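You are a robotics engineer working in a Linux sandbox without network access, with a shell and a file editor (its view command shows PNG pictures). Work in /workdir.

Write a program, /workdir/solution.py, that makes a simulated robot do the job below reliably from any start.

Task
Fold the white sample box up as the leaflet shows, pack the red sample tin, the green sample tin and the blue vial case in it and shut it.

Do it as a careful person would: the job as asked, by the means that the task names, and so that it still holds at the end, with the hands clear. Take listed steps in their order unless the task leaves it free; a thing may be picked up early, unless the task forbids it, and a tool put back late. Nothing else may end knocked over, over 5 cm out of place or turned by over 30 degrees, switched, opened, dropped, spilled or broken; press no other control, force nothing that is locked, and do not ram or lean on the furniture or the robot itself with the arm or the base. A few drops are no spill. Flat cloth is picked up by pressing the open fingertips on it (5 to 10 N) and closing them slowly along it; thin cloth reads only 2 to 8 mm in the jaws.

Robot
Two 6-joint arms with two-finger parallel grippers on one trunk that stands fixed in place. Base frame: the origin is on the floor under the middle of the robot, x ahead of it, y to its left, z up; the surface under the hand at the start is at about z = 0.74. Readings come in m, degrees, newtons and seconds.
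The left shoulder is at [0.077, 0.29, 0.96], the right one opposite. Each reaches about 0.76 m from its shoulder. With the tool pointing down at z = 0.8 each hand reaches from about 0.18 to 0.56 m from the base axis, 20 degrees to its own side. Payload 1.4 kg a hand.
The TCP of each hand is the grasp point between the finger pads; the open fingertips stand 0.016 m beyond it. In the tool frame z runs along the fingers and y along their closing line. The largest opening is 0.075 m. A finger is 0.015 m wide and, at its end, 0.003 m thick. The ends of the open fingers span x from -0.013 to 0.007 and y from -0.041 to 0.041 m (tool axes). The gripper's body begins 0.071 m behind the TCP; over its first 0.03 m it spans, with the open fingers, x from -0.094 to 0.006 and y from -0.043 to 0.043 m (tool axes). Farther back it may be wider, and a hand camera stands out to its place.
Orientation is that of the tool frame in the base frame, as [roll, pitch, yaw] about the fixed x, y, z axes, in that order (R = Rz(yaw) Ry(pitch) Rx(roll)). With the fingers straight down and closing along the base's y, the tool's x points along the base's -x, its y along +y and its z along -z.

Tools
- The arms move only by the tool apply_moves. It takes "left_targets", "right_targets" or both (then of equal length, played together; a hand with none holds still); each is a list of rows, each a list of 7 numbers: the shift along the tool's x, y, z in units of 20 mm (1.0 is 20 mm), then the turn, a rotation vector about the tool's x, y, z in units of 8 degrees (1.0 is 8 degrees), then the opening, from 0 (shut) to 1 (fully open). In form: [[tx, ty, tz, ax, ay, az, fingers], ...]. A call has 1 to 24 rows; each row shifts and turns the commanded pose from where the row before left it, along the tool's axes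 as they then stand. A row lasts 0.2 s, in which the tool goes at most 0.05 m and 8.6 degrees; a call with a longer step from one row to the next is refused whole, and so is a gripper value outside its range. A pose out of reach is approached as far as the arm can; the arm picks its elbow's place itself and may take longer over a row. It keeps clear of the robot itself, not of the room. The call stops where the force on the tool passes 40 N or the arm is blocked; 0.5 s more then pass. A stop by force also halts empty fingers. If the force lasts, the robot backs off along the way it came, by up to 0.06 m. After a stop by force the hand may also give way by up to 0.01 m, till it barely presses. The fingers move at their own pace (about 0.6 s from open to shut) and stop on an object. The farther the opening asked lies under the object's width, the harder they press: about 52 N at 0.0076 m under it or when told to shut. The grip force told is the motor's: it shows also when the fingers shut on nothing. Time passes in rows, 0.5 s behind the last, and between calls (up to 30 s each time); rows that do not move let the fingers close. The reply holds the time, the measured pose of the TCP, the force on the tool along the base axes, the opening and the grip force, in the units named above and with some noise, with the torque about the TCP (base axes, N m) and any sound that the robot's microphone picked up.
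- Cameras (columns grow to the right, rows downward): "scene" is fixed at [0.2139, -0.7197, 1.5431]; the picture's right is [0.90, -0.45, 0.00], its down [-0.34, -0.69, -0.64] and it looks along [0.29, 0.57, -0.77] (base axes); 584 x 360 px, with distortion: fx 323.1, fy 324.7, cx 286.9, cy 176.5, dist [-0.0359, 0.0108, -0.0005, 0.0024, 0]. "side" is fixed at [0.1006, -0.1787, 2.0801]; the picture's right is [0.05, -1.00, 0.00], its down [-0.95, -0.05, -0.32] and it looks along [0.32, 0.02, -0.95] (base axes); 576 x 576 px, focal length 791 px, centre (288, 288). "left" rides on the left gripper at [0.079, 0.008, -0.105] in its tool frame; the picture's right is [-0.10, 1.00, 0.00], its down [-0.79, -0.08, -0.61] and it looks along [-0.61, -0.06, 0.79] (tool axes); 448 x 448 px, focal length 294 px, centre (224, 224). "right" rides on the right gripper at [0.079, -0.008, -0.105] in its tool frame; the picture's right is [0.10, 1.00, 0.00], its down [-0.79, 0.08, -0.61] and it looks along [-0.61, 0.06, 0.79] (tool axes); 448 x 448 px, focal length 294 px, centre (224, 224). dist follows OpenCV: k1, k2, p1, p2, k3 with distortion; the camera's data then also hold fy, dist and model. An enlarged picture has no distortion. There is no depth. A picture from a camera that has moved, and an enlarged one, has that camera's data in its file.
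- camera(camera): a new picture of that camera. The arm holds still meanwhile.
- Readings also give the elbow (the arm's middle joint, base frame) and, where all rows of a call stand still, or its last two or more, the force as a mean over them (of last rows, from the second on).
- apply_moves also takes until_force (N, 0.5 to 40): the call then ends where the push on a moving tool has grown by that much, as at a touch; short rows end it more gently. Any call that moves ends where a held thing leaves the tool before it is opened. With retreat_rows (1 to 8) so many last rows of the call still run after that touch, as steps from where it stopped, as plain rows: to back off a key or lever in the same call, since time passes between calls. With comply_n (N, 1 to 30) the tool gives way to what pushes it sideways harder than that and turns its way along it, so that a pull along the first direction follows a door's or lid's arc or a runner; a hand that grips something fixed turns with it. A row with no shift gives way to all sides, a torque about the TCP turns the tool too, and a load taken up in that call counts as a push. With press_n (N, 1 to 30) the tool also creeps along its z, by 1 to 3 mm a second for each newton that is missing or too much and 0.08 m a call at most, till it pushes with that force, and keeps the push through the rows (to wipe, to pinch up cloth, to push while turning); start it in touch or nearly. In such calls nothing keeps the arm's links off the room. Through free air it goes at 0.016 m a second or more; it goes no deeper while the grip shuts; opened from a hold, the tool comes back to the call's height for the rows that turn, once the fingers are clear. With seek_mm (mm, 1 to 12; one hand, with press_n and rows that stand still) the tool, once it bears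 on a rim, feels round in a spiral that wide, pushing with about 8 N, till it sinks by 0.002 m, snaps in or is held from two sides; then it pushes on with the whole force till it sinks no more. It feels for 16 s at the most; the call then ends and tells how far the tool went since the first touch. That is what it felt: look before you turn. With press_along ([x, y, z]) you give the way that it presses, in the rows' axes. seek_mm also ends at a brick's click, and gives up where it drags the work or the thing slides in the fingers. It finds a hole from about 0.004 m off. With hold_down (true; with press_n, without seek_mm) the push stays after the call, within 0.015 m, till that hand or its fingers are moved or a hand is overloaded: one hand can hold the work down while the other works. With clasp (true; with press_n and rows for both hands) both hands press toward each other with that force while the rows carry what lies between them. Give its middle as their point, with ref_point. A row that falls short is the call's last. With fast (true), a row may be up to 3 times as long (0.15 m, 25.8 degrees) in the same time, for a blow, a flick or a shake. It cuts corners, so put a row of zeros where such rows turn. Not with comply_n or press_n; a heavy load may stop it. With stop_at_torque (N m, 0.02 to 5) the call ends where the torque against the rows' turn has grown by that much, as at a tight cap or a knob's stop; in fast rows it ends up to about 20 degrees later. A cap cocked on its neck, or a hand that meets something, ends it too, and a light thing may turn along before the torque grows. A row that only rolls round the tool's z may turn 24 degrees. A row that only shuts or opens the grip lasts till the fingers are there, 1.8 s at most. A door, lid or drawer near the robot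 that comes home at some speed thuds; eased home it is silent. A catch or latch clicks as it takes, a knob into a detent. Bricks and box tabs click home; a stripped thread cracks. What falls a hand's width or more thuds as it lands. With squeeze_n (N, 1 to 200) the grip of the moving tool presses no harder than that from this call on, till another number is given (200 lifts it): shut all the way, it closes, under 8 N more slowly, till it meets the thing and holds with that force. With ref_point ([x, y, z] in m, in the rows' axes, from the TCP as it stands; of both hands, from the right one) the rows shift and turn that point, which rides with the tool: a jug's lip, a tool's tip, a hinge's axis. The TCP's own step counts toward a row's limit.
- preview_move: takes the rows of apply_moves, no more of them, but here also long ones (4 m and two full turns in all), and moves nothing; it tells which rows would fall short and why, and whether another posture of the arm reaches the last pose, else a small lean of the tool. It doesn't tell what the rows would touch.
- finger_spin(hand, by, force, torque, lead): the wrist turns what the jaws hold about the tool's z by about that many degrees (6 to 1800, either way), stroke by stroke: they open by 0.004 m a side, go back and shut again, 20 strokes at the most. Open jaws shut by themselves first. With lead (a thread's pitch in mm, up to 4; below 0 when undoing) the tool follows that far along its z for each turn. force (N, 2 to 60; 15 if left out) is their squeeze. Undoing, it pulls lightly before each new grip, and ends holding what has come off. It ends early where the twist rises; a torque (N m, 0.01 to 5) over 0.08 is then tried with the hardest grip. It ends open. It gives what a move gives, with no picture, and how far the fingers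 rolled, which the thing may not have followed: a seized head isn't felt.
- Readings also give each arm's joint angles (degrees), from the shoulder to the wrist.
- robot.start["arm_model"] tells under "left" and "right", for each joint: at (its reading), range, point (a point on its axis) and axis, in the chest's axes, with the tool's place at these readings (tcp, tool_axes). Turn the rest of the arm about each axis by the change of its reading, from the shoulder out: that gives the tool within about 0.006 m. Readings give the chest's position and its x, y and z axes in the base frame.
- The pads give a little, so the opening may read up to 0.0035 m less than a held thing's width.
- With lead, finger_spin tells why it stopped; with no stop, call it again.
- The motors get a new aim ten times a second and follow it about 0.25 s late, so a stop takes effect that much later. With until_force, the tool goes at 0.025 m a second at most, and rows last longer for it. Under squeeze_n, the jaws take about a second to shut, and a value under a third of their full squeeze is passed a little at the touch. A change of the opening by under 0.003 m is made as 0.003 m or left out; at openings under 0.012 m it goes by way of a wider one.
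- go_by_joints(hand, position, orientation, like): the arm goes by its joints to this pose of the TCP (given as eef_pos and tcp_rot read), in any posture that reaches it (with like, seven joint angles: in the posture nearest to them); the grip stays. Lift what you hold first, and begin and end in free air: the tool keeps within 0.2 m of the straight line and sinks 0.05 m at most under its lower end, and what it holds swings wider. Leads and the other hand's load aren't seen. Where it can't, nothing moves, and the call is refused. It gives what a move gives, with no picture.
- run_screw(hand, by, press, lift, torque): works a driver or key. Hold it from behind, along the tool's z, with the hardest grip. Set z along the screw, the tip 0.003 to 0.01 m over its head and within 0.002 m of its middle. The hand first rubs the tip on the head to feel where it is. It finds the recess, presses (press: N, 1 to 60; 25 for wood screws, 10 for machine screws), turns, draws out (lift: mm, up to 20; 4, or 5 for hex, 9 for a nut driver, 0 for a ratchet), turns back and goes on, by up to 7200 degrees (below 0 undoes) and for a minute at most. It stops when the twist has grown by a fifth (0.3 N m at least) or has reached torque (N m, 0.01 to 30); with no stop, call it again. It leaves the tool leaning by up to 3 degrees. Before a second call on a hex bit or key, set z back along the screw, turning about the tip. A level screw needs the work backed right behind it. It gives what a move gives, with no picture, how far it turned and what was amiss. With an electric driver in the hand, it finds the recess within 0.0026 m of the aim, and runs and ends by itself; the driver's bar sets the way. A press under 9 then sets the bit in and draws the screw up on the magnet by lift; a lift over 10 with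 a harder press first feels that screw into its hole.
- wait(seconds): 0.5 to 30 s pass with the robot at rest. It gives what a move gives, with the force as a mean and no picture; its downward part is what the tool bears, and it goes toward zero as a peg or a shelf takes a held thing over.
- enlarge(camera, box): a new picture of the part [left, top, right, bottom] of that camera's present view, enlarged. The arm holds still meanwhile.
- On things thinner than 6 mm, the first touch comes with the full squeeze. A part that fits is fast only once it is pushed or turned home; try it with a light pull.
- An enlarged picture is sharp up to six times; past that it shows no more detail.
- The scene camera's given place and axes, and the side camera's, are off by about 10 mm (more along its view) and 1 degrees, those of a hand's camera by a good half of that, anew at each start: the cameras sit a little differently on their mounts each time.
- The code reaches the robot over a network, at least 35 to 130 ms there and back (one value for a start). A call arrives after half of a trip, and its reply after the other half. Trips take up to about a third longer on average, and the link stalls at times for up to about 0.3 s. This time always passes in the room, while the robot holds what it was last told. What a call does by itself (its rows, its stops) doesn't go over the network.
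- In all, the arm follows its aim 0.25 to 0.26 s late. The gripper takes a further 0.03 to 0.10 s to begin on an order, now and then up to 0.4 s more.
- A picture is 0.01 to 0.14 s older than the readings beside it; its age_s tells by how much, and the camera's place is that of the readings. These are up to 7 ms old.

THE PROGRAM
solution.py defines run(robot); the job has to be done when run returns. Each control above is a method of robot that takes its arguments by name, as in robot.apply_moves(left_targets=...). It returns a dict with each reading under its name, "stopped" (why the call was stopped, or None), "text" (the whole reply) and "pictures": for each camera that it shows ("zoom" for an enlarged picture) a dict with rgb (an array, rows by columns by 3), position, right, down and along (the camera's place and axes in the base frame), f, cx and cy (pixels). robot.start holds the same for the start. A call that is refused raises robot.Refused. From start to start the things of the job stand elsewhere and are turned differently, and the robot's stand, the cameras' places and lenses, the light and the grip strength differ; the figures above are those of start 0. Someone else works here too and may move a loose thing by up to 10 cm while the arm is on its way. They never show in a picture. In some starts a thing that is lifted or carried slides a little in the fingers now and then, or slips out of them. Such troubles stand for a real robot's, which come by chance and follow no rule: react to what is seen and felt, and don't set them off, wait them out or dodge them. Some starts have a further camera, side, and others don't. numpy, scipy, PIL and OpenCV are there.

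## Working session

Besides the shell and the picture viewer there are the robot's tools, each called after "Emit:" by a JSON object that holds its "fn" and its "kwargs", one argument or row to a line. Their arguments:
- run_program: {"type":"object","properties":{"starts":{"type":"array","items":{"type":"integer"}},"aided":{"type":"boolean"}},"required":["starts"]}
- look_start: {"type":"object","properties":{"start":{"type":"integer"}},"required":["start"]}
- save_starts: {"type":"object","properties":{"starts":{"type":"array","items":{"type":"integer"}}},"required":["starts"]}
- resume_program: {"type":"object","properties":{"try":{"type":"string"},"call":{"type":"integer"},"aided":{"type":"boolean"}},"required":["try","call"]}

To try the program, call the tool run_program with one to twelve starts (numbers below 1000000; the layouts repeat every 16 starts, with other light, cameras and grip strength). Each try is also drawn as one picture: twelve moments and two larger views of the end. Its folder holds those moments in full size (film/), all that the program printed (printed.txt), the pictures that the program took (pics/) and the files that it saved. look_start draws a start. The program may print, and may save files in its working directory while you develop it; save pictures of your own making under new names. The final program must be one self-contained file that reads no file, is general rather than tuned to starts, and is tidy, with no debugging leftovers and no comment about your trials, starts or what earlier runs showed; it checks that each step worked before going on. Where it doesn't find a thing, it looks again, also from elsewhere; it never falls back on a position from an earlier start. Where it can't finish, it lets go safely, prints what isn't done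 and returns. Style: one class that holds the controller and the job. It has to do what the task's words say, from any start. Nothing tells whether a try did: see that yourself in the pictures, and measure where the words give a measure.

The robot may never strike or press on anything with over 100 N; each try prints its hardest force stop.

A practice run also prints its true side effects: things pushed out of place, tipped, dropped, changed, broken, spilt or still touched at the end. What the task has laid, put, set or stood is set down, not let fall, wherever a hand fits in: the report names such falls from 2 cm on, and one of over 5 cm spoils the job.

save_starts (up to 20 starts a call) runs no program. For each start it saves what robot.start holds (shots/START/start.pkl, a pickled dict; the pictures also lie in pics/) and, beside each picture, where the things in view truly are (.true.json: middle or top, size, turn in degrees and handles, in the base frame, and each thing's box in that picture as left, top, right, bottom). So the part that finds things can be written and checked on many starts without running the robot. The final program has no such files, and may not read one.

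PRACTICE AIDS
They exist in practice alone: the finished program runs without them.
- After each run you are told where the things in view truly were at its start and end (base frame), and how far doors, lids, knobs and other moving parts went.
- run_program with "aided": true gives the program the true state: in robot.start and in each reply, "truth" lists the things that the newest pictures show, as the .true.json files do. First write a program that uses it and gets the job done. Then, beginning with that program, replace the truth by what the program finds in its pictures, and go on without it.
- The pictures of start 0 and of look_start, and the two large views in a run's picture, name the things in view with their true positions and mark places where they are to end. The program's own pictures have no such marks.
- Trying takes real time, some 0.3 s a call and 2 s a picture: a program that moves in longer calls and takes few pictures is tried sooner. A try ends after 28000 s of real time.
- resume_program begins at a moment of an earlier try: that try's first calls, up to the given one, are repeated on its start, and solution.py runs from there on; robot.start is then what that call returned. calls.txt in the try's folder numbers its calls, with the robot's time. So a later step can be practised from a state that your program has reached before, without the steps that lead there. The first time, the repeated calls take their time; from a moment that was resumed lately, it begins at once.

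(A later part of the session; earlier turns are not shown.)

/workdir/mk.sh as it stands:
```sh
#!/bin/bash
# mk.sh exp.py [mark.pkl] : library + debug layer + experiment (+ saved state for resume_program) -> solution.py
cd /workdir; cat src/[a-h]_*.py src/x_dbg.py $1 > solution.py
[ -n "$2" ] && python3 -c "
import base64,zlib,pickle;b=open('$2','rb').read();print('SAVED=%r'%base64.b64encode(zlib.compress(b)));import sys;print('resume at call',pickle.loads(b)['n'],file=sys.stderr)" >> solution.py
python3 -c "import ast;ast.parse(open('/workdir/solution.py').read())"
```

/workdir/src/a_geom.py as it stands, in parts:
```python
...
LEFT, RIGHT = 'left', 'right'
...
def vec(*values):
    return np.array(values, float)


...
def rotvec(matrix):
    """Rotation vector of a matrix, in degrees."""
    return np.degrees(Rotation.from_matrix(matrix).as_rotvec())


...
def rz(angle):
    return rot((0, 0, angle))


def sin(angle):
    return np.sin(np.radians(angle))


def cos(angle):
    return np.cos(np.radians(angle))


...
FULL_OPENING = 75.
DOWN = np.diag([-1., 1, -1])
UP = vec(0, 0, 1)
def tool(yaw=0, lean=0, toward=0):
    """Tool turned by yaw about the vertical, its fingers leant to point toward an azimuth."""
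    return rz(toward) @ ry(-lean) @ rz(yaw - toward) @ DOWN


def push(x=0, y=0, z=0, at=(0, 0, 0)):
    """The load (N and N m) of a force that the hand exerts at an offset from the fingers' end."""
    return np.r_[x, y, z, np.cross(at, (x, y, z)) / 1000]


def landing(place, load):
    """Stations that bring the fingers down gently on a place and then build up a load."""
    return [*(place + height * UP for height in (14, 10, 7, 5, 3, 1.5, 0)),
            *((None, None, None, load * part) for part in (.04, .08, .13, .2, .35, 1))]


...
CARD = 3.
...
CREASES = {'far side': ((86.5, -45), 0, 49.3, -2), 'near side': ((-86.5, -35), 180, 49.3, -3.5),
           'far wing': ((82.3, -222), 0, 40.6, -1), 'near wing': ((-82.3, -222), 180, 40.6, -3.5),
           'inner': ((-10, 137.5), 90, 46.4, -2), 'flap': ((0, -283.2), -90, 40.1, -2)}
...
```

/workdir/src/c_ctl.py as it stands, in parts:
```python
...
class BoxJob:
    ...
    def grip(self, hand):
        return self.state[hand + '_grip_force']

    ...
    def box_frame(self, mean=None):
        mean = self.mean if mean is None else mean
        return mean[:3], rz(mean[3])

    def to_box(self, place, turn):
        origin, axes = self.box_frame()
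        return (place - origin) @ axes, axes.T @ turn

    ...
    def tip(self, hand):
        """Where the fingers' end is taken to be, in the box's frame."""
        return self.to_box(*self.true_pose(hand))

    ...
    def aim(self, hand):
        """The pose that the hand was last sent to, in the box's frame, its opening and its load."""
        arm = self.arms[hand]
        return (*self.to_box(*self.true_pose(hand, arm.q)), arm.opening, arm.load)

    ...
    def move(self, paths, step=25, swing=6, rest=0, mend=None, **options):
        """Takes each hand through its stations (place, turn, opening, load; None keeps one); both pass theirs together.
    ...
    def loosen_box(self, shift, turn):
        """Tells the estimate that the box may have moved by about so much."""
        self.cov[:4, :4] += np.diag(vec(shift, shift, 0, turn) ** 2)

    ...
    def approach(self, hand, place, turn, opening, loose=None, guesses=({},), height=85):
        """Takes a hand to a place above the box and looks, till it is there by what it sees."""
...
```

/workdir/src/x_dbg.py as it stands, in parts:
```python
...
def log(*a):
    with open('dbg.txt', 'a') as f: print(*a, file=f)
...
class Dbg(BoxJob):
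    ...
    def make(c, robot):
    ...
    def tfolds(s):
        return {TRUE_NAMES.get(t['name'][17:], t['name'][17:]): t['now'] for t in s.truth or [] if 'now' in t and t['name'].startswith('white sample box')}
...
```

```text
  81 break the crease of the near wing MISHAP a move was cut short (stopped in row 4 (right hand): the force on the tool passed its limit at 40 N (the readings are from after the stop); the
  87 again: break the crease of the near wing
DONE t=863 back=87 fw=97 flap=88 lid=92 nw=95 top=88 | d [14.  0.4 -4.3 -0.2] t0

start 108: the program ran to its end; ended at 631 s after 322 calls; force stops 1, the hardest at 40 N; side effects: none; picture: runs/079_start108/film.png
truly, at the start (base frame, m): white sample box middle [0.407, -0.133, 0.741], turned 153.0 degrees; red sample tin middle [0.34, 0.133, 0.75], turned -117.0 degrees; white sample box inside top [0.407, -0.134, 0.743], turned 153.0 degrees; green sample tin middle [0.512, 0.163, 0.75], turned -84.0 degrees; blue vial case middle [0.514, 0.268, 0.75], turned -65.0 degrees; white sample box right side middle [0.308, -0.083, 0.741], turned to 0.0 degrees (shut 90.0, open 0.0); white sample box right back ear middle [0.261, -0.178, 0.741], turned to 0.0 degrees (shut 90.0, open 0.0); white sample box back wall middle [0.36, -0.228, 0.741], turned to -0.0 degrees (shut 90.0, open 0.0); white sample box right front ear middle [0.356, 0.013, 0.741], turned to -0.0 degrees (shut 90.0, open 0.0); white sample box front wall middle [0.455, -0.038, 0.741], turned to -0.0 degrees (shut 90.0, open 0.0); white sample box right lid wing middle [0.223, -0.276, 0.741], turned to 0.0 degrees (shut 90.0, open 0.0); white sample box wall top middle [0.467, -0.013, 0.741], turned to -0.0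 degrees (shut 90.0, open 0.0); white sample box inner wall middle [0.48, 0.012, 0.741], turned to 0.0 degrees (shut 90.0, open 0.0); white sample box lid middle [0.315, -0.318, 0.741], turned to 0.0 degrees (shut 90.0, open 0.0); white sample box left side middle [0.507, -0.183, 0.741], turned to 0.0 degrees (shut 90.0, open 0.0); white sample box left back ear middle [0.46, -0.277, 0.741], turned to 0.0 degrees (shut 90.0, open 0.0)
truly, at the end (base frame, m): white sample box middle [0.401, -0.1, 0.742], turned 176.0 degrees; red sample tin middle [0.276, 0.248, 0.75], turned -123.0 degrees; white sample box inside top [0.401, -0.102, 0.743], turned 176.0 degrees; green sample tin middle [0.348, 0.247, 0.75], turned -105.0 degrees; blue vial case middle [0.514, 0.268, 0.75], turned -65.0 degrees; white sample box right lid wing middle [0.287, -0.304, 0.749], turned to 22.4 degrees (shut 90.0, open 0.0); white sample box lid middle [0.387, -0.307, 0.742], turned to 0.0 degrees (shut 90.0, open 0.0); white sample box lid flap middle [0.38, -0.404, 0.742], turned to 0.7 degrees (shut 90.0, open 0.0); white sample box right back ear middle [0.284, -0.199, 0.75], turned to 0.1 degrees (shut 90.0, open 0.0); white sample box back wall middle [0.394, -0.207, 0.742], turned to -0.0 degrees (shut 90.0, open 0.0); white sample box left lid wing middle [0.487, -0.317, 0.742], turned to -0.0 degrees (shut 90.0, open 0.0); white sample box left back ear middle [0.498, -0.207, 0.766], turned to -40.1 degrees (shut 90.0, open 0.0); white sample box right side middle [0.291, -0.093, 0.75], turned to 20.6 degrees (shut 90.0, open 0.0); white sample box left side middle [0.487, -0.106, 0.766], turned to 89.1 degrees (shut 90.0, open 0.0); white sample box inner wall middle [0.412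, 0.061, 0.742], turned to -0.0 degrees (shut 90.0, open 0.0); white sample box right front ear middle [0.299, 0.014, 0.75], turned to 0.1 degrees (shut 90.0, open 0.0)
truly, parts that move: white sample box right side turns from 90 (shut) to 0 (open) degrees: 0 at the start, 0 to 46.4 on the way, 20.6 at the end; white sample box right back ear turns from 90 (shut) to 0 (open) degrees: 0 at the start, 0 to 0.4 on the way, 0.1 at the end; white sample box back wall turns from 90 (shut) to 0 (open) degrees: -0 at the start, -0.2 to 0.3 on the way, -0 at the end; white sample box right front ear turns from 90 (shut) to 0 (open) degrees: -0 at the start, -0 to 0.3 on the way, 0.1 at the end; white sample box front wall turns from 90 (shut) to 0 (open) degrees: -0 at the start, -0 to 0.5 on the way, 0.3 at the end; white sample box right lid wing turns from 90 (shut) to 0 (open) degrees: 0 at the start, 0 to 48.5 on the way, 22.4 at the end; white sample box wall top turns from 90 (shut) to 0 (open) degrees: -0 at the start, -0 to -0 on the way, -0 at the end; white sample box inner wall turns from 90 (shut) to 0 (open) degrees: 0 at the start, -0.1 to 0 on the way, -0 at the end
  100 break the crease of the near wing MISHAP a move was cut short (stopped in row 1 (right hand): the force on the tool passed its limit at 40 N (the readings are from after the stop); the
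  106 again: break the crease of the near wing
  159 again: break the crease of the far wing
  190 again: break the crease of the far wing
  221 again: break the crease of the far wing
  250 again: break the crease of the far wing
  279 again: break the crease of the far wing
FAILED 315 13 could not break the crease of the far wing: its check failed fbe=-40 ns=21 nw=22 | d [-1.4 -2.4 0.5 0. ] t0

start 109: the program ran to its end; ended at 920 s after 454 calls; force stops 2, the hardest at 40 N; side effects: none; picture: runs/079_start109/film.png
truly, at the start (base frame, m): white sample box middle [0.433, -0.218, 0.741], turned 150.0 degrees; red sample tin middle [0.355, 0.218, 0.75], turned 8.0 degrees; white sample box inside top [0.432, -0.22, 0.743], turned 150.0 degrees; green sample tin middle [0.409, 0.101, 0.75], turned -138.0 degrees; blue vial case middle [0.497, 0.069, 0.75], turned -94.0 degrees; white sample box right side middle [0.337, -0.162, 0.741], turned to 0.0 degrees (shut 90.0, open 0.0); white sample box right back ear middle [0.284, -0.254, 0.741], turned to 0.0 degrees (shut 90.0, open 0.0); white sample box right front ear middle [0.391, -0.069, 0.741], turned to -0.0 degrees (shut 90.0, open 0.0); white sample box back wall middle [0.38, -0.31, 0.741], turned to -0.0 degrees (shut 90.0, open 0.0); white sample box right lid wing middle [0.24, -0.349, 0.741], turned to 0.0 degrees (shut 90.0, open 0.0); white sample box front wall middle [0.487, -0.126, 0.741], turned to -0.0 degrees (shut 90.0, open 0.0); white sample box wall top middle [0.501, -0.102, 0.741], turned to -0.0 degrees (shut 90.0, open 0.0); white sample box inner wall middle [0.514, -0.078, 0.741], turned to 0.0 degrees (shut 90.0, open 0.0); white sample box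 lid middle [0.329, -0.397, 0.741], turned to 0.0 degrees (shut 90.0, open 0.0); white sample box left side middle [0.529, -0.274, 0.741], turned to 0.0 degrees (shut 90.0, open 0.0); white sample box left back ear middle [0.476, -0.365, 0.741], turned to 0.0 degrees (shut 90.0, open 0.0)
truly, at the end (base frame, m): white sample box middle [0.39, -0.007, 0.741], turned 179.0 degrees; red sample tin middle [0.354, 0.022, 0.753], turned -143.0 degrees; white sample box inside top [0.39, -0.008, 0.743], turned 179.0 degrees; green sample tin middle [0.357, -0.034, 0.753], turned 139.0 degrees; blue vial case middle [0.421, 0.003, 0.753], turned 89.0 degrees; white sample box wall top middle [0.391, 0.072, 0.791], turned to 89.0 degrees (shut 90.0, open 0.0); white sample box lid flap middle [0.391, 0.064, 0.771], turned to 87.2 degrees (shut 90.0, open 0.0); white sample box front wall middle [0.392, 0.075, 0.766], turned to 89.4 degrees (shut 90.0, open 0.0); white sample box inner wall middle [0.391, 0.068, 0.766], turned to 90.2 degrees (shut 90.0, open 0.0); white sample box left front ear middle [0.449, 0.071, 0.766], turned to 89.6 degrees (shut 90.0, open 0.0); white sample box lid middle [0.39, -0.014, 0.791], turned to 92.4 degrees (shut 90.0, open 0.0); white sample box right lid wing middle [0.309, -0.009, 0.772], turned to 93.9 degrees (shut 90.0, open 0.0); white sample box right side middle [0.303, -0.005, 0.766], turned to 90.0 degrees (shut 90.0, open 0.0); white sample box left lid wing middle [0.47, -0.012, 0.772], turned to 95.3 degrees (shut 90.0, open 0.0); white sample box left side middle [0.476, -0.008, 0.766], turned to 90.1 degrees (shut 90.0, open 0.0); white sample box back wall middle [0.388, -0.089, 0.766], turned to 87.4 degrees (shut 90.0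, open 0.0)
truly, parts that move: white sample box right side turns from 90 (shut) to 0 (open) degrees: 0 at the start, 0 to 159.7 on the way, 90 at the end; white sample box right back ear turns from 90 (shut) to 0 (open) degrees: 0 at the start, -74.2 to 159.2 on the way, 89.6 at the end; white sample box right front ear turns from 90 (shut) to 0 (open) degrees: -0 at the start, -74.3 to 154.1 on the way, 89.6 at the end; white sample box back wall turns from 90 (shut) to 0 (open) degrees: -0 at the start, -1.2 to 90.6 on the way, 87.4 at the end; white sample box right lid wing turns from 90 (shut) to 0 (open) degrees: 0 at the start, 0 to 162.3 on the way, 93.9 at the end; white sample box front wall turns from 90 (shut) to 0 (open) degrees: -0 at the start, -1.1 to 90.7 on the way, 89.4 at the end; white sample box wall top turns from 90 (shut) to 0 (open) degrees: -0 at the start, -0.9 to 89.4 on the way, 89 at the end; white sample box inner wall turns from 90 (shut) to 0 (open) degrees: 0 at the start, 0 to 137.4 on the way, 90.2 at the end
  39 draw the blank near MISHAP a move was cut short (stopped in row 8 (right hand): the force on the tool passed its limit at 40 N (the readings are from after the stop); the
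  45 again: draw the blank near
  158 again: break the crease of the far wing
  184 break the crease of the flap MISHAP a move was cut short (stopped in row 3 (right hand): the force on the tool passed its limit at 40 N (the readings are from after the stop); the
  190 again: break the crease of the flap
DONE t=912 back=87 fw=95 flap=87 lid=92 nw=94 | d [ 1. -3.5 -1.8 0.6] t0

start 110: the program ran to its end; ended at 886 s after 427 calls; force stops 1, the hardest at 40 N; side effects: none; picture: runs/079_start110/film.png
truly, at the start (base frame, m): white sample box middle [0.449, -0.04, 0.741], turned 159.0 degrees; red sample tin middle [0.384, 0.234, 0.75], turned 1.0 degrees; white sample box inside top [0.448, -0.042, 0.743], turned 159.0 degrees; green sample tin middle [0.458, 0.22, 0.75], turned 84.0 degrees; blue vial case middle [0.55, 0.236, 0.75], turned -29.0 degrees; white sample box right back ear middle [0.307, -0.1, 0.741], turned to 0.0 degrees (shut 90.0, open 0.0); white sample box right side middle [0.345, -0.001, 0.741], turned to 0.0 degrees (shut 90.0, open 0.0); white sample box back wall middle [0.411, -0.14, 0.741], turned to -0.0 degrees (shut 90.0, open 0.0); white sample box right lid wing middle [0.279, -0.201, 0.741], turned to 0.0 degrees (shut 90.0, open 0.0); white sample box lid middle [0.375, -0.234, 0.741], turned to 0.0 degrees (shut 90.0, open 0.0); white sample box right front ear middle [0.383, 0.1, 0.741], turned to -0.0 degrees (shut 90.0, open 0.0); white sample box front wall middle [0.487, 0.059, 0.741], turned to -0.0 degrees (shut 90.0, open 0.0); white sample box left back ear middle [0.514, -0.179, 0.741], turned to 0.0 degrees (shut 90.0, open 0.0); white sample box left side middle [0.552, -0.08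, 0.741], turned to 0.0 degrees (shut 90.0, open 0.0); white sample box wall top middle [0.496, 0.085, 0.741], turned to -0.0 degrees (shut 90.0, open 0.0); white sample box left lid wing middle [0.468, -0.273, 0.741], turned to 0.0 degrees (shut 90.0, open 0.0)
truly, at the end (base frame, m): white sample box middle [0.391, -0.017, 0.741], turned 176.0 degrees; red sample tin middle [0.363, 0.017, 0.753], turned -90.0 degrees; white sample box inside top [0.391, -0.019, 0.743], turned 176.0 degrees; green sample tin middle [0.364, -0.038, 0.753], turned 4.0 degrees; blue vial case middle [0.429, -0.002, 0.753], turned -94.0 degrees; white sample box wall top middle [0.396, 0.061, 0.791], turned to 88.1 degrees (shut 90.0, open 0.0); white sample box lid flap middle [0.396, 0.053, 0.771], turned to 87.3 degrees (shut 90.0, open 0.0); white sample box front wall middle [0.397, 0.065, 0.766], turned to 89.4 degrees (shut 90.0, open 0.0); white sample box inner wall middle [0.396, 0.057, 0.767], turned to 91.1 degrees (shut 90.0, open 0.0); white sample box right front ear middle [0.34, 0.065, 0.766], turned to 89.6 degrees (shut 90.0, open 0.0); white sample box left front ear middle [0.453, 0.057, 0.766], turned to 89.6 degrees (shut 90.0, open 0.0); white sample box lid middle [0.391, -0.024, 0.791], turned to 92.3 degrees (shut 90.0, open 0.0); white sample box right lid wing middle [0.311, -0.016, 0.772], turned to 96.7 degrees (shut 90.0, open 0.0); white sample box left lid wing middle [0.471, -0.026, 0.772], turned to 95.7 degrees (shut 90.0, open 0.0); white sample box right side middle [0.305, -0.011, 0.766], turned to 90.7 degrees (shut 90.0, open 0.0); white sample box left side middle [0.478, -0.023, 0.766], turned to 90.2 degrees (shut 90.0, open 0.0)
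truly, parts that move: white sample box right back ear turns from 90 (shut) to 0 (open) degrees: 0 at the start, -75.2 to 159.7 on the way, 89.6 at the end; white sample box right side turns from 90 (shut) to 0 (open) degrees: 0 at the start, 0 to 160 on the way, 90.7 at the end; white sample box back wall turns from 90 (shut) to 0 (open) degrees: -0 at the start, -1 to 90.6 on the way, 87.4 at the end; white sample box right lid wing turns from 90 (shut) to 0 (open) degrees: 0 at the start, 0 to 166.9 on the way, 96.7 at the end; white sample box lid turns from 90 (shut) to 0 (open) degrees: 0 at the start, -0.2 to 92.3 on the way, 92.3 at the end; white sample box right front ear turns from 90 (shut) to 0 (open) degrees: -0 at the start, -75.3 to 154.3 on the way, 89.6 at the end; white sample box front wall turns from 90 (shut) to 0 (open) degrees: -0 at the start, -0.7 to 90.7 on the way, 89.4 at the end; white sample box left back ear turns from 90 (shut) to 0 (open) degrees: 0 at the start, -78.9 to 156.3 on the way, 89.5 at the end
  75 break the crease of the near wing MISHAP a move was cut short (stopped in row 4 (right hand): the force on the tool passed its limit at 40 N (the readings are from after the stop); the
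  81 again: break the crease of the near wing
  123 again: break the crease of the far wing
  365 pack the blue vial case MISHAP a move was cut short (stopped in row 12 (left hand): the held thing left the tool; the commanded pose is now the measured one)
  381 again: pack the blue vial case
DONE t=877 back=87 fw=96 flap=87 lid=92 nw=97 | d [ 0.1 -4.4 -0.9 -0.9] t0

start 111: the program ran to its end; ended at 793 s after 377 calls; force stops 0; side effects: none; picture: runs/079_start111/film.png
truly, at the start (base frame, m): white sample box middle [0.353, -0.045, 0.741], turned -172.0 degrees; red sample tin middle [0.588, 0.24, 0.75], turned 145.0 degrees; white sample box inside top [0.353, -0.047, 0.743], turned -172.0 degrees; green sample tin middle [0.267, 0.242, 0.75], turned -108.0 degrees; blue vial case middle [0.358, 0.295, 0.75], turned -3.0 degrees; white sample box right side middle [0.243, -0.061, 0.741], turned to 0.0 degrees (shut 90.0, open 0.0); white sample box right front ear middle [0.228, 0.045, 0.741], turned to -0.0 degrees (shut 90.0, open 0.0); white sample box front wall middle [0.338, 0.06, 0.741], turned to -0.0 degrees (shut 90.0, open 0.0); white sample box right back ear middle [0.258, -0.166, 0.741], turned to 0.0 degrees (shut 90.0, open 0.0); white sample box wall top middle [0.334, 0.088, 0.741], turned to -0.0 degrees (shut 90.0, open 0.0); white sample box back wall middle [0.368, -0.15, 0.741], turned to -0.0 degrees (shut 90.0, open 0.0); white sample box inner wall middle [0.33, 0.115, 0.741], turned to 0.0 degrees (shut 90.0, open 0.0); white sample box left side middle [0.463, -0.029, 0.741], turned to 0.0 degrees (shut 90.0, open 0.0); white sample box left front ear middle [0.447, 0.077, 0.741], turned to -0.0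 degrees (shut 90.0, open 0.0); white sample box left back ear middle [0.478, -0.134, 0.741], turned to 0.0 degrees (shut 90.0, open 0.0); white sample box right lid wing middle [0.283, -0.268, 0.741], turned to 0.0 degrees (shut 90.0, open 0.0)
truly, at the end (base frame, m): white sample box middle [0.397, -0.001, 0.741], turned -179.0 degrees; red sample tin middle [0.366, 0.029, 0.753], turned 57.0 degrees; white sample box inside top [0.397, -0.003, 0.743], turned -179.0 degrees; green sample tin middle [0.366, -0.028, 0.753], turned 173.0 degrees; blue vial case middle [0.43, 0.012, 0.753], turned -88.0 degrees; white sample box wall top middle [0.396, 0.077, 0.791], turned to 88.4 degrees (shut 90.0, open 0.0); white sample box lid flap middle [0.396, 0.069, 0.773], turned to 87.8 degrees (shut 90.0, open 0.0); white sample box front wall middle [0.396, 0.08, 0.766], turned to 89.4 degrees (shut 90.0, open 0.0); white sample box inner wall middle [0.396, 0.073, 0.767], turned to 90.7 degrees (shut 90.0, open 0.0); white sample box left front ear middle [0.453, 0.078, 0.766], turned to 89.6 degrees (shut 90.0, open 0.0); white sample box lid middle [0.397, -0.009, 0.792], turned to 91.6 degrees (shut 90.0, open 0.0); white sample box right lid wing middle [0.317, -0.007, 0.773], turned to 94.5 degrees (shut 90.0, open 0.0); white sample box left lid wing middle [0.477, -0.004, 0.773], turned to 96.9 degrees (shut 90.0, open 0.0); white sample box right side middle [0.311, -0.003, 0.766], turned to 90.5 degrees (shut 90.0, open 0.0); white sample box left side middle [0.484, 0.0, 0.766], turned to 90.0 degrees (shut 90.0, open 0.0); white sample box back wall middle [0.399, -0.084, 0.766], turned to 87.4 degrees (shut 90.0, open 0.0)
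truly, parts that move: white sample box right side turns from 90 (shut) to 0 (open) degrees: 0 at the start, 0 to 159.6 on the way, 90.5 at the end; white sample box right front ear turns from 90 (shut) to 0 (open) degrees: -0 at the start, -74.2 to 154.1 on the way, 89.6 at the end; white sample box front wall turns from 90 (shut) to 0 (open) degrees: -0 at the start, -0.7 to 90.7 on the way, 89.4 at the end; white sample box right back ear turns from 90 (shut) to 0 (open) degrees: 0 at the start, -74.2 to 160.3 on the way, 89.7 at the end; white sample box wall top turns from 90 (shut) to 0 (open) degrees: -0 at the start, -0.8 to 89 on the way, 88.4 at the end; white sample box back wall turns from 90 (shut) to 0 (open) degrees: -0 at the start, -1.2 to 90.5 on the way, 87.4 at the end; white sample box inner wall turns from 90 (shut) to 0 (open) degrees: 0 at the start, -0.1 to 138.8 on the way, 90.7 at the end; white sample box left side turns from 90 (shut) to 0 (open) degrees: 0 at the start, 0 to 160.1 on the way, 90 at the end
DONE t=784 back=87 fw=97 flap=88 lid=92 nw=94 | d [ 5.  7.2 -2.3 1.8] t0

start 112: the program ran to its end; ended at 963 s after 465 calls; force stops 1, the hardest at 40 N; side effects: none; picture: runs/079_start112/film.png
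truly, at the start (base frame, m): white sample box middle [0.515, -0.199, 0.741], turned 166.0 degrees; red sample tin middle [0.554, 0.121, 0.75], turned 42.0 degrees; white sample box inside top [0.515, -0.201, 0.743], turned 166.0 degrees; green sample tin middle [0.47, 0.084, 0.75], turned 9.0 degrees; blue vial case middle [0.654, 0.147, 0.75], turned -45.0 degrees; white sample box right side middle [0.407, -0.172, 0.741], turned to 0.0 degrees (shut 90.0, open 0.0); white sample box right back ear middle [0.382, -0.274, 0.741], turned to 0.0 degrees (shut 90.0, open 0.0); white sample box right front ear middle [0.434, -0.068, 0.741], turned to -0.0 degrees (shut 90.0, open 0.0); white sample box right lid wing middle [0.366, -0.378, 0.741], turned to 0.0 degrees (shut 90.0, open 0.0); white sample box back wall middle [0.489, -0.302, 0.741], turned to -0.0 degrees (shut 90.0, open 0.0); white sample box front wall middle [0.541, -0.096, 0.741], turned to -0.0 degrees (shut 90.0, open 0.0); white sample box wall top middle [0.548, -0.069, 0.741], turned to -0.0 degrees (shut 90.0, open 0.0); white sample box inner wall middle [0.555, -0.042, 0.741], turned to 0.0 degrees (shut 90.0, open 0.0); white sample box lid middle [0.464, -0.4, 0.741], turned to 0.0 degrees (shut 90.0, open 0.0); white sample box left side middle [0.623, -0.226, 0.741], turned to 0.0 degrees (shut 90.0, open 0.0); white sample box left back ear middle [0.597, -0.329, 0.741], turned to 0.0 degrees (shut 90.0, open 0.0)
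truly, at the end (base frame, m): white sample box middle [0.411, -0.012, 0.741], turned 179.0 degrees; red sample tin middle [0.381, 0.02, 0.753], turned -48.0 degrees; green sample tin middle [0.381, -0.039, 0.753], turned -64.0 degrees; blue vial case middle [0.444, 0.001, 0.753], turned -90.0 degrees; white sample box wall top middle [0.412, 0.067, 0.791], turned to 88.9 degrees (shut 90.0, open 0.0); white sample box lid flap middle [0.412, 0.059, 0.772], turned to 87.6 degrees (shut 90.0, open 0.0); white sample box front wall middle [0.412, 0.07, 0.766], turned to 89.4 degrees (shut 90.0, open 0.0); white sample box inner wall middle [0.412, 0.063, 0.766], turned to 90.3 degrees (shut 90.0, open 0.0); white sample box right front ear middle [0.355, 0.068, 0.766], turned to 89.6 degrees (shut 90.0, open 0.0); white sample box left front ear middle [0.469, 0.066, 0.766], turned to 89.6 degrees (shut 90.0, open 0.0); white sample box lid middle [0.411, -0.019, 0.791], turned to 91.9 degrees (shut 90.0, open 0.0); white sample box right lid wing middle [0.33, -0.014, 0.773], turned to 94.1 degrees (shut 90.0, open 0.0); white sample box left lid wing middle [0.49, -0.017, 0.773], turned to 97.5 degrees (shut 90.0, open 0.0); white sample box right side middle [0.325, -0.01, 0.766], turned to 90.5 degrees (shut 90.0, open 0.0); white sample box left side middle [0.497, -0.013, 0.766], turned to 90.3 degrees (shut 90.0, open 0.0); white sample box back wall middle [0.409, -0.094, 0.766], turned to 87.4 degrees (shut 90.0, open 0.0)
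truly, parts that move: white sample box right side turns from 90 (shut) to 0 (open) degrees: 0 at the start, 0 to 159.5 on the way, 90.5 at the end; white sample box right back ear turns from 90 (shut) to 0 (open) degrees: 0 at the start, -73.6 to 160.6 on the way, 89.6 at the end; white sample box right front ear turns from 90 (shut) to 0 (open) degrees: -0 at the start, -73.7 to 153.7 on the way, 89.6 at the end; white sample box right lid wing turns from 90 (shut) to 0 (open) degrees: 0 at the start, -0.1 to 162.4 on the way, 94.1 at the end; white sample box back wall turns from 90 (shut) to 0 (open) degrees: -0 at the start, -1.2 to 90.5 on the way, 87.4 at the end; white sample box front wall turns from 90 (shut) to 0 (open) degrees: -0 at the start, -1.3 to 90.7 on the way, 89.4 at the end; white sample box wall top turns from 90 (shut) to 0 (open) degrees: -0 at the start, -0.9 to 90.8 on the way, 88.9 at the end; white sample box inner wall turns from 90 (shut) to 0 (open) degrees: 0 at the start, -0.1 to 136.6 on the way, 90.3 at the end
  138 break the crease of the far wing MISHAP a move was cut short (stopped in row 3 (right hand): the force on the tool passed its limit at 40 N (the readings are from after the stop); the
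  144 again: break the crease of the far wing
DONE t=954 back=87 fw=98 flap=88 lid=92 nw=94 | d [ 0.3 -2.7 -2.5 0.5] t0
```

```bash
cd /workdir; cat sw.sh; for r in runs/079_start1{01,04,06,08,09,10,11,12}; do echo ${r: -3}; awk '/^==/{on=($0~/far wing/ && $0~/break/)||(on&&$0~/MISHAP/)} on&&/ (bite|roll) /' $r/dbg.txt | sed 's/  */ /g; s/\[ /[/g; s/ fbe=.*fw=/ fw=/; s/ [fn][bf]e=.*//; s/ | d.*//; s/far wing //' | cut -c1-125 | head -${N:-7}; done
```

```text
#!/bin/bash
# sw.sh run 'step regex' key : lags along a sweep
awk -v p="$2" '/^== /{on=($0~p)} on&&/ (leg [0-9]+|peak|look) r/' runs/$1/dbg.txt | sed 's/  */ /g; s/\[ /[/g; s/ | d.*//' | awk -v k=$3 '/leg|peak/{match($0,/e \[[^]]*\]/); e=substr($0,RSTART+2,RLENGTH-2); match($0,/F \[[^]]*\]/); f=substr($0,RSTART,RLENGTH); match($0,k"=[0-9]+"); printf "%s %s %s %s; ", $3, e, f, substr($0,RSTART,RLENGTH)} /look/{print; } END{print ""}'
101
170 bite 54 0 -1.0 r [96.7 -221.9 -1.9] e [-8.1 -0.1 -4.5] r [0.8 2.2 -0.4] F [1.5 0.6 19.1] w 35.5 g 12
172 roll r [86.7 -224.1 11. ] e [-9.1 -2.1 -6.4] r [-0.5 1.6 0.3] F [-3. 0.6 13.5] w 28.3 g 0
181 bite 54 0 0.0 r [98.3 -221.9 -1.7] e [-6.6 -0.1 -4.5] r [0.8 1.5 -0.8] F [2.4 0.7 18.8] w 28.3 g 3
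190 bite 54 0 -2.3 r [96. -221.5 -3. ] e [-8.9 0.4 -5.2] r [0.9 2.3 0.3] F [0.8 0.6 21.2] w 36.5 g 15
192 roll r [86.1 -222.9 11.3] e [-9.6 -0.9 -6.1] r [-0.6 2. 0.2] F [-2.4 -0.3 12.8] w 29.5 g 0 fw=16 ns=21 nw=23
104
125 bite 54 0 -1.0 r [94.5 -219.4 -2.4] e [-10.1 2.3 -5.2] r [0.3 2.1 0.4] F [4.3 -1. 20.3] w 36.7 g 10 fs=39
127 roll r [85.7 -221.7 12.5] e [-10.1 0.3 -4.9] r [-0.4 1.2 -0.4] F [-2.3 1.4 12.2] w 26.7 g 0 fs=39
136 bite 54 0 0.0 r [96.4 -219.3 -1.9] e [-8. 2.4 -4.9] r [0.3 1.6 -0.8] F [1.7 -0.9 18.6] w 27.6 g 3 fs=39
145 bite 54 0 -2.3 r [95.3 -218.4 -3.4] e [-9.3 3.5 -5.7] r [0.4 1.7 -0.2] F [4.8 -0.2 20.4] w 36.9 g 13 fs=39
147 roll r [86.3 -220.2 12.1] e [-9.5 1.8 -5.3] r [0.1 1.4 -0.2] F [-1.8 0. 13.8] w 26.8 g 0 fs=39
156 bite 54 0 -1.0 r [94.2 -220.8 -2.6] e [-10.2 1. -5.3] r [0.4 1.9 -0.6] F [7. 0.2 20.2] w 36.7 g 14 fs=39
158 roll r [85.1 -221.9 11.4] e [-10.6 0.6 -6. ] r [0.2 1.1 -0.5] F [-2.9 0.9 14.6] w 26.0 g 0 fs=39
106
103 bite 54 0 -1.0 r [95.1 -223.4 -0.5] e [-9.5 -1.5 -3.1] r [0.4 2.3 -0.1] F [2.7 2.5 21.9] w 35.8 g 12
105 roll r [85.2 -225. 8.7] e [-10.5 -3. -8.7] r [-0.6 1.9 -0.1] F [-1.7 0.1 11.8] w 26.2 g 0
114 bite 54 0 0.0 r [97.1 -221.7 0.7] e [-7.4 0.1 -2.3] r [0.1 1.4 -0.4] F [0.5 -0.3 22.1] w 28.4 g 4
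123 bite 54 0 -2.3 r [94.4 -222.9 -0.5] e [-9.9 -0.9 -2.8] r [0.5 2.2 -1. ] F [3.1 0.8 22.3] w 35.8 g 15
125 roll r [84.3 -224.6 9.3] e [-11.5 -2.6 -8.1] r [-0.7 1.9 -0.3] F [-0.7 1.1 12.2] w 27.4 g 0 fw=5 ns=19 nw=23
134 bite 54 0 -1.0 r [94.4 -222.2 -0.6] e [-9.8 -0.3 -3.3] r [-0.1 2.3 -0.2] F [2.9 -0.5 21.9] w 37.8 g 12 fw=6 flap=1 ns=19 
136 roll r [86.2 -224.9 13.7] e [-9.5 -2.9 -3.7] r [-0.7 0.6 -0.6] F [-4.2 0.9 17.5] w 37.2 g 8 fw=60 flap=1 ns=19 nw=23
108
134 bite 54 0 -1.0 r [94.9 -219.8 -2. ] e [-10.2 2. -4.9] r [0.9 2.1 0.2] F [5.8 0.9 20.8] w 37.4 g 13
136 roll r [87.2 -221.3 12.1] e [-8.5 0.7 -5.3] r [-0.4 1.2 -0.3] F [-3.2 0.2 14.4] w 26.7 g 0
145 bite 54 0 0.0 r [95.6 -220.5 -0.6] e [-9.1 1.3 -3.7] r [0.8 1.9 -0.9] F [2.4 0.9 19.6] w 27.8 g 5
154 bite 54 0 -2.3 r [95.2 -220.1 -2.5] e [-9.5 1.8 -5. ] r [0.8 2.2 -0.4] F [5.8 0.6 21. ] w 35.7 g 9
156 roll r [89.6 -221.6 12.7] e [-6.1 0.4 -4.7] r [-0.3 1. -0.1] F [0.8 0.2 11.8] w 28.4 g 0
165 bite 54 0 -1.0 r [94.1 -220.2 -1.9] e [-10.5 1.7 -4.8] r [0.8 2.4 -0.5] F [4.1 0.2 20.8] w 36.4 g 13
167 roll r [87. -221.4 12.6] e [-8.7 0.6 -4.8] r [-0.2 1.2 -0. ] F [-2.5 0.7 13.8] w 27.2 g 0
109
133 bite 54 0 -1.0 r [93.9 -219.3 -3.6] e [-11. 2.5 -6.4] r [0.9 2.5 0.2] F [5. 1.2 20.7] w 36.5 g 14
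135 roll r [84.8 -219.8 8.7] e [-10.9 2.2 -8.7] r [-0.2 2.4 0.2] F [-1.4 0.5 13.1] w 25.9 g 0
144 bite 54 0 0.0 r [94. -219.5 -2.5] e [-10.9 2.3 -5.6] r [0.7 2.1 -0.9] F [1.2 0.5 19.1] w 26.9 g 2
153 bite 54 0 -2.3 r [94.7 -218.7 -3.9] e [-10.3 3.2 -6.3] r [0.7 2.4 0.3] F [5.8 1.4 21.7] w 37.4 g 14
155 roll r [84.9 -219.2 8.8] e [-10.9 2.8 -8.6] r [-0.2 2. 0.4] F [0.8 0.2 10.7] w 26.6 g 0 fw=4 ns=21 nw=22
164 bite 54 0 -1.0 r [94. -219.3 -3.4] e [-10.8 2.6 -6.1] r [0.7 2.1 -0.6] F [5.3 0.4 20.4] w 37.8 g 14 fw=5 ns=21 nw=22
166 roll r [87. -220.1 12.8] e [-8.7 1.9 -4.6] r [0.6 0.9 -0.2] F [-2.5 1.2 14.5] w 37.1 g 7 fw=60 ns=21 nw=22
110
98 bite 54 0 -1.0 r [94.3 -219.4 -1.6] e [-10.3 2.5 -4.5] r [0.3 2.2 -0.3] F [3.8 -0.8 22.5] w 37.0 g 14
100 roll r [85.6 -221.9 13.3] e [-10.2 0.1 -4.1] r [-0.6 1.4 -0.2] F [-4.9 2.1 16.2] w 26.4 g 0
109 bite 54 0 0.0 r [97.6 -220. -1.1] e [-6.9 1.8 -4.1] r [0.1 1.4 -0.6] F [3.8 -0.7 19.5] w 29.4 g 6
118 bite 54 0 -2.3 r [94.8 -221.1 -1.8] e [-9.6 0.8 -4.3] r [0.5 1.7 -0.5] F [7.9 1. 22.5] w 37.3 g 12
120 roll r [87.7 -222.8 13.4] e [-8.1 -0.8 -4. ] r [-0.7 0.8 -0.2] F [-4.7 -0.8 14.6] w 26.7 g 0 fw=3 ns=21 nw=23
129 bite 54 0 -1.0 r [96.2 -220.3 -1.5] e [-8.1 1.6 -4.3] r [0.1 2.1 0.1] F [2.6 -1.4 20.8] w 38.0 g 10 fw=6 ns=21 nw=23
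131 roll r [88.9 -223.2 17.9] e [-6.8 -1.2 0.5] r [-0.4 0.2 -0.1] F [-5.7 1.9 18.1] w 37.3 g 7 fw=58 ns=21 nw=23
111
86 bite 54 0 -1.0 r [95.3 -220.9 -4.5] e [-9.5 1. -7.5] r [0.3 2.2 -0.2] F [6. -0.3 18.7] w 37.0 g 11
88 roll r [84.9 -223.2 10.6] e [-10.9 -1.2 -6.8] r [-0.2 1.6 -0.1] F [-1.5 0.6 13.1] w 27.0 g 0 fw=2 ns=23 nw=26
97 bite 54 0 0.0 r [94.9 -220.3 -3.5] e [-9.7 1.6 -6.6] r [0.5 2.2 -0.3] F [4. -0.7 18.9] w 37.4 g 14 fw=3 ns=23 nw=26
99 roll r [85.8 -223. 14.5] e [-10. -1. -2.9] r [-0. 1.1 -0.7] F [-4.9 1.3 17.8] w 36.6 g 10 fw=57 ns=23 nw=26
112
129 bite 54 0 -1.0 r [94.9 -218.3 -3.5] e [-9.6 3.5 -6.2] r [0.9 2. 0.4] F [6.5 0.2 20.6] w 36.0 g 13
131 roll r [87.4 -219.8 11.4] e [-8.3 2.2 -6. ] r [0. 1.1 0.1] F [-4.1 0.7 15.5] w 26.0 g 0
150 bite 54 0 -1.0 r [96.1 -219.1 -2.6] e [-8.5 2.7 -5.5] r [0.4 2.3 -0.4] F [-0.4 -0.9 20.2] w 36.8 g 14
152 roll r [87. -220.8 11.8] e [-8.7 1.2 -5.6] r [0.4 1.2 -0.4] F [-2.2 0.7 14. ] w 27.2 g 0
161 bite 54 0 0.0 r [95.6 -219.2 -2.6] e [-8.9 2.6 -5.7] r [0.8 1.7 -0.8] F [2.2 0.9 18.9] w 29.6 g 6
170 bite 54 0 -2.3 r [95.3 -220.8 -3.9] e [-9.3 1.1 -6.3] r [0.7 2.2 -0.6] F [4.2 0.3 20.7] w 37.2 g 12
172 roll r [89.1 -221.5 16.1] e [-6.6 0.5 -1.3] r [0.1 0.6 -0.5] F [-3.1 0.8 15.6] w 36.4 g 8 fw=57 ns=19 nw=23
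```

```bash
cd /workdir; grep MARK runs/079_start108/dbg.txt | tail -3; for r in runs/079_start1{01,04,06,08,09,10}; do grep -A1 -E " bite (far side|flap)" $r/dbg.txt | grep -E "bite|roll" | sed 's/  */ /g; s/\[ /[/g; s/ [fn][bf]e=.*//; s/ | d.*//' | cut -c1-120 | head -4; done
cat > exp/w1.py <<'E'


def tpos(s, n):
    t = next((t for t in s.truth if t['name'] == 'white sample box ' + n), None)
    return None if t is None else s.to_box(vec(*t['centre']) * 1000, DOWN)[0]


def trial(s, name='far wing', tilt=-2, force=21, inward=4, squeeze=10, share=.7, close_force=15, close_share=.2, inset=-3, top=12):
    hand = RIGHT
    spot, outward, length, slant = CREASES[name]
    out, hinge, span = rz(outward)[:, 0], vec(*spot, CARD), length - 5

    def station(inset, lean, width, opening=None, force=force, share=1., inward=0):
        along = out * cos(lean) + UP * sin(lean)
        return (hinge - inset * out + along * width / 2, tool((outward + 90) % 180, lean, outward),
                opening or width, push(*(-force * UP - inward * along), at=-along * width / 2 * share))

    def say(tag):
        p, R = s.tip(hand); a = s.aim(hand)
        log(s.n, tag, p[::2], 'lean', round(-rotvec(R @ tool(90).T)[1], 1), 'F', (vec(*s.state[hand+'_wrist_force'])@s.box_frame()[1])[::2], 'w', round(s.width(hand), 1), 'g', round(s.grip(hand)),
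            'wing', tpos(s, 'left lid wing'), s.tfolds().get(name))
    log('TRIAL', tilt, force, inward, squeeze, share, close_force, close_share, inset)
    down = station(10, tilt, length + 15, force=close_force, share=close_share)
    s.approach(hand, down[0] + 55 * UP, down[1], FULL_OPENING, {name: 3}, height=55); say('over')
    s.move({hand: [(down[0] + 25 * UP, *down[1:3]), *landing(down[0], down[3])]}, step=15); say('landed')
    for width in np.linspace(length + 15, span, 6)[1:]:
        s.move({hand: [station(min(10, width - length + 2), tilt, width, force=close_force, share=close_share)]}); say('close')
    s.move({hand: [station(inset, tilt, span, span + 4, share=share)]}, rest=1); say('eased')
    s.move({hand: [station(inset, tilt, span, span - 8, share=share, inward=inward)]}, rest=4, squeeze_n=squeeze); say('bite')
    for a in np.linspace(tilt, top, 5)[1:]:
        s.move({hand: [station(inset, a - 1.7, span, span - 8, inward=inward), station(inset, a, span, span - 8, inward=inward)]}); say('roll')
    s.move({hand: [station(inset, top, span + 6, span + 11, 12)]}, rest=1, squeeze_n=200)
    free = station(inset, top, span + 6, span + 11, 0)
    s.move({hand: [free, free[0] + 16 * UP, (down[0] + 60 * UP, down[1], FULL_OPENING)]}, step=30, swing=8, rest=1)
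    s.loosen_box(4, 1)


def run(robot):
    s = Dbg.make(robot)
    trial(s, tilt=-1)
    trial(s, tilt=-3.5, inward=0)
E
./mk.sh exp/w1.py runs/079_start108/mark_13.pkl
```

```text
MARK 11 call 128 t=254
MARK 12 call 128 t=254
MARK 13 call 128 t=254
96 bite far side 54 0 -2.0 r [104.4 -44.7 -4.4] e [-8.9 -0.1 -6.7] r [0.3 1.8 -0.1] F [6.6 1.5 20.9] w 46.0 g 6
98 roll r [94.5 -43.1 14.9] e [-8. 1.9 -6. ] r [-0.3 1.4 0.7] F [-0.7 -0.4 13.5] w 34.5 g 0
107 bite far side 54 0 -1.0 r [104.5 -43.4 -4.1] e [-8.9 1.1 -6.6] r [0.4 2.2 0.3] F [5.5 2.4 20.7] w 46.0 g 15
109 roll r [95.6 -43.2 19.7] e [-6.9 1.8 -1.2] r [0.4 0.5 0.1] F [-2.7 0.1 16.3] w 45.0 g 8 fs=56
103 bite far side 54 0 -2.0 r [104.4 -44.4 -3.2] e [-8.8 0.2 -5.7] r [0.1 1.6 -0.2] F [3.8 2. 21.8] w 44.6 g 10
105 roll r [94.4 -43.7 16.2] e [-8.1 1.3 -4.8] r [-0.8 1.2 0.2] F [-3.6 0.6 17.5] w 37.4 g 0 fs=16
114 bite far side 54 0 -1.0 r [104.4 -42.9 -1.7] e [-8.8 1.8 -4.5] r [-0.2 2.1 -0.1] F [1.2 -0.5 20.5] w 45.1 g 13 fs=18
116 roll r [94.2 -45.7 18.9] e [-8.3 -0.7 -2.1] r [-1. 0.7 -0.6] F [-5. -0.4 18.9] w 42.6 g 9 fs=76
48 bite far side 54 0 -2.0 r [105.6 -45.9 -0.7] e [-7.8 -1.3 -3.2] r [-0.3 1.9 0.1] F [1.6 0.9 23. ] w 46.2 g 6
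50 roll r [98. -45.7 21.3] e [-4.6 -0.7 0.4] r [-1.1 -0.2 -0.3] F [-2.4 0.4 16.6] w 44.6 g 7 fs=57
145 bite flap 54 0 -2.0 r [-0.8 -301.6 0.3] e [-0.6 3.6 -2.1] r [1.3 0.4 0.2] F [-2.2 -4.7 24.4] w 36.0 g 12
147 roll r [-0.8 -290.9 17.3] e [-0.8 5.6 0.1] r [1. 0.1 -0. ] F [-1. -0. 27.9] w 35.8 g 11
51 bite far side 54 0 -2.0 r [105. -43.6 -1.2] e [-8.5 0.5 -3.7] r [0. 1.8 0.4] F [3.8 2.2 24.2] w 45.3 g 13
53 roll r [95.1 -44.3 20.9] e [-7.4 0.7 -0. ] r [-0.4 -0. 0.3] F [-4. -0.8 22.8] w 44.5 g 9 fs=57
72 bite far side 54 0 -2.0 r [103.5 -43.8 -3.6] e [-10. 0.5 -5.9] r [-0.1 2.3 0. ] F [4. 1.8 23.9] w 45.8 g 13
74 roll r [93.6 -42.3 16.8] e [-8.9 2.7 -4.1] r [0.7 1.1 0.5] F [-2.7 0.1 21.4] w 45.1 g 9 fs=57
175 bite flap 54 0 -2.0 r [-1.9 -299.6 -0.9] e [-1.6 5.7 -3.3] r [0.8 0.5 0. ] F [-2. -3. 22.2] w 36.2 g 13
177 roll r [-0.5 -286.8 9.4] e [-0.5 9.7 -7.8] r [2.6 0.2 0.1] F [-1.2 -1.8 22.3] w 24.6 g 0
28 bite far side 54 0 -2.0 r [105.9 -44.9 -1.4] e [-7.7 -0.6 -3.9] r [-0.5 1.5 0.1] F [2.4 0. 24.7] w 45.5 g 10
30 roll r [95.8 -44.6 21.2] e [-6.7 0.4 0.3] r [-0.9 -0.1 0.5] F [-3. 0.1 22.4] w 44.6 g 7 fs=57
140 bite flap 54 0 -2.0 r [-0.8 -300.6 -0.1] e [-0.6 4.5 -2.5] r [1.1 0.5 0.4] F [0.6 -3.8 22.9] w 36.6 g 14
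142 roll r [-0.5 -288.6 12.4] e [-0.5 7.9 -4.8] r [1.9 0.7 0.2] F [-0.1 0.2 21.7] w 27.4 g 0resume at call 128
```

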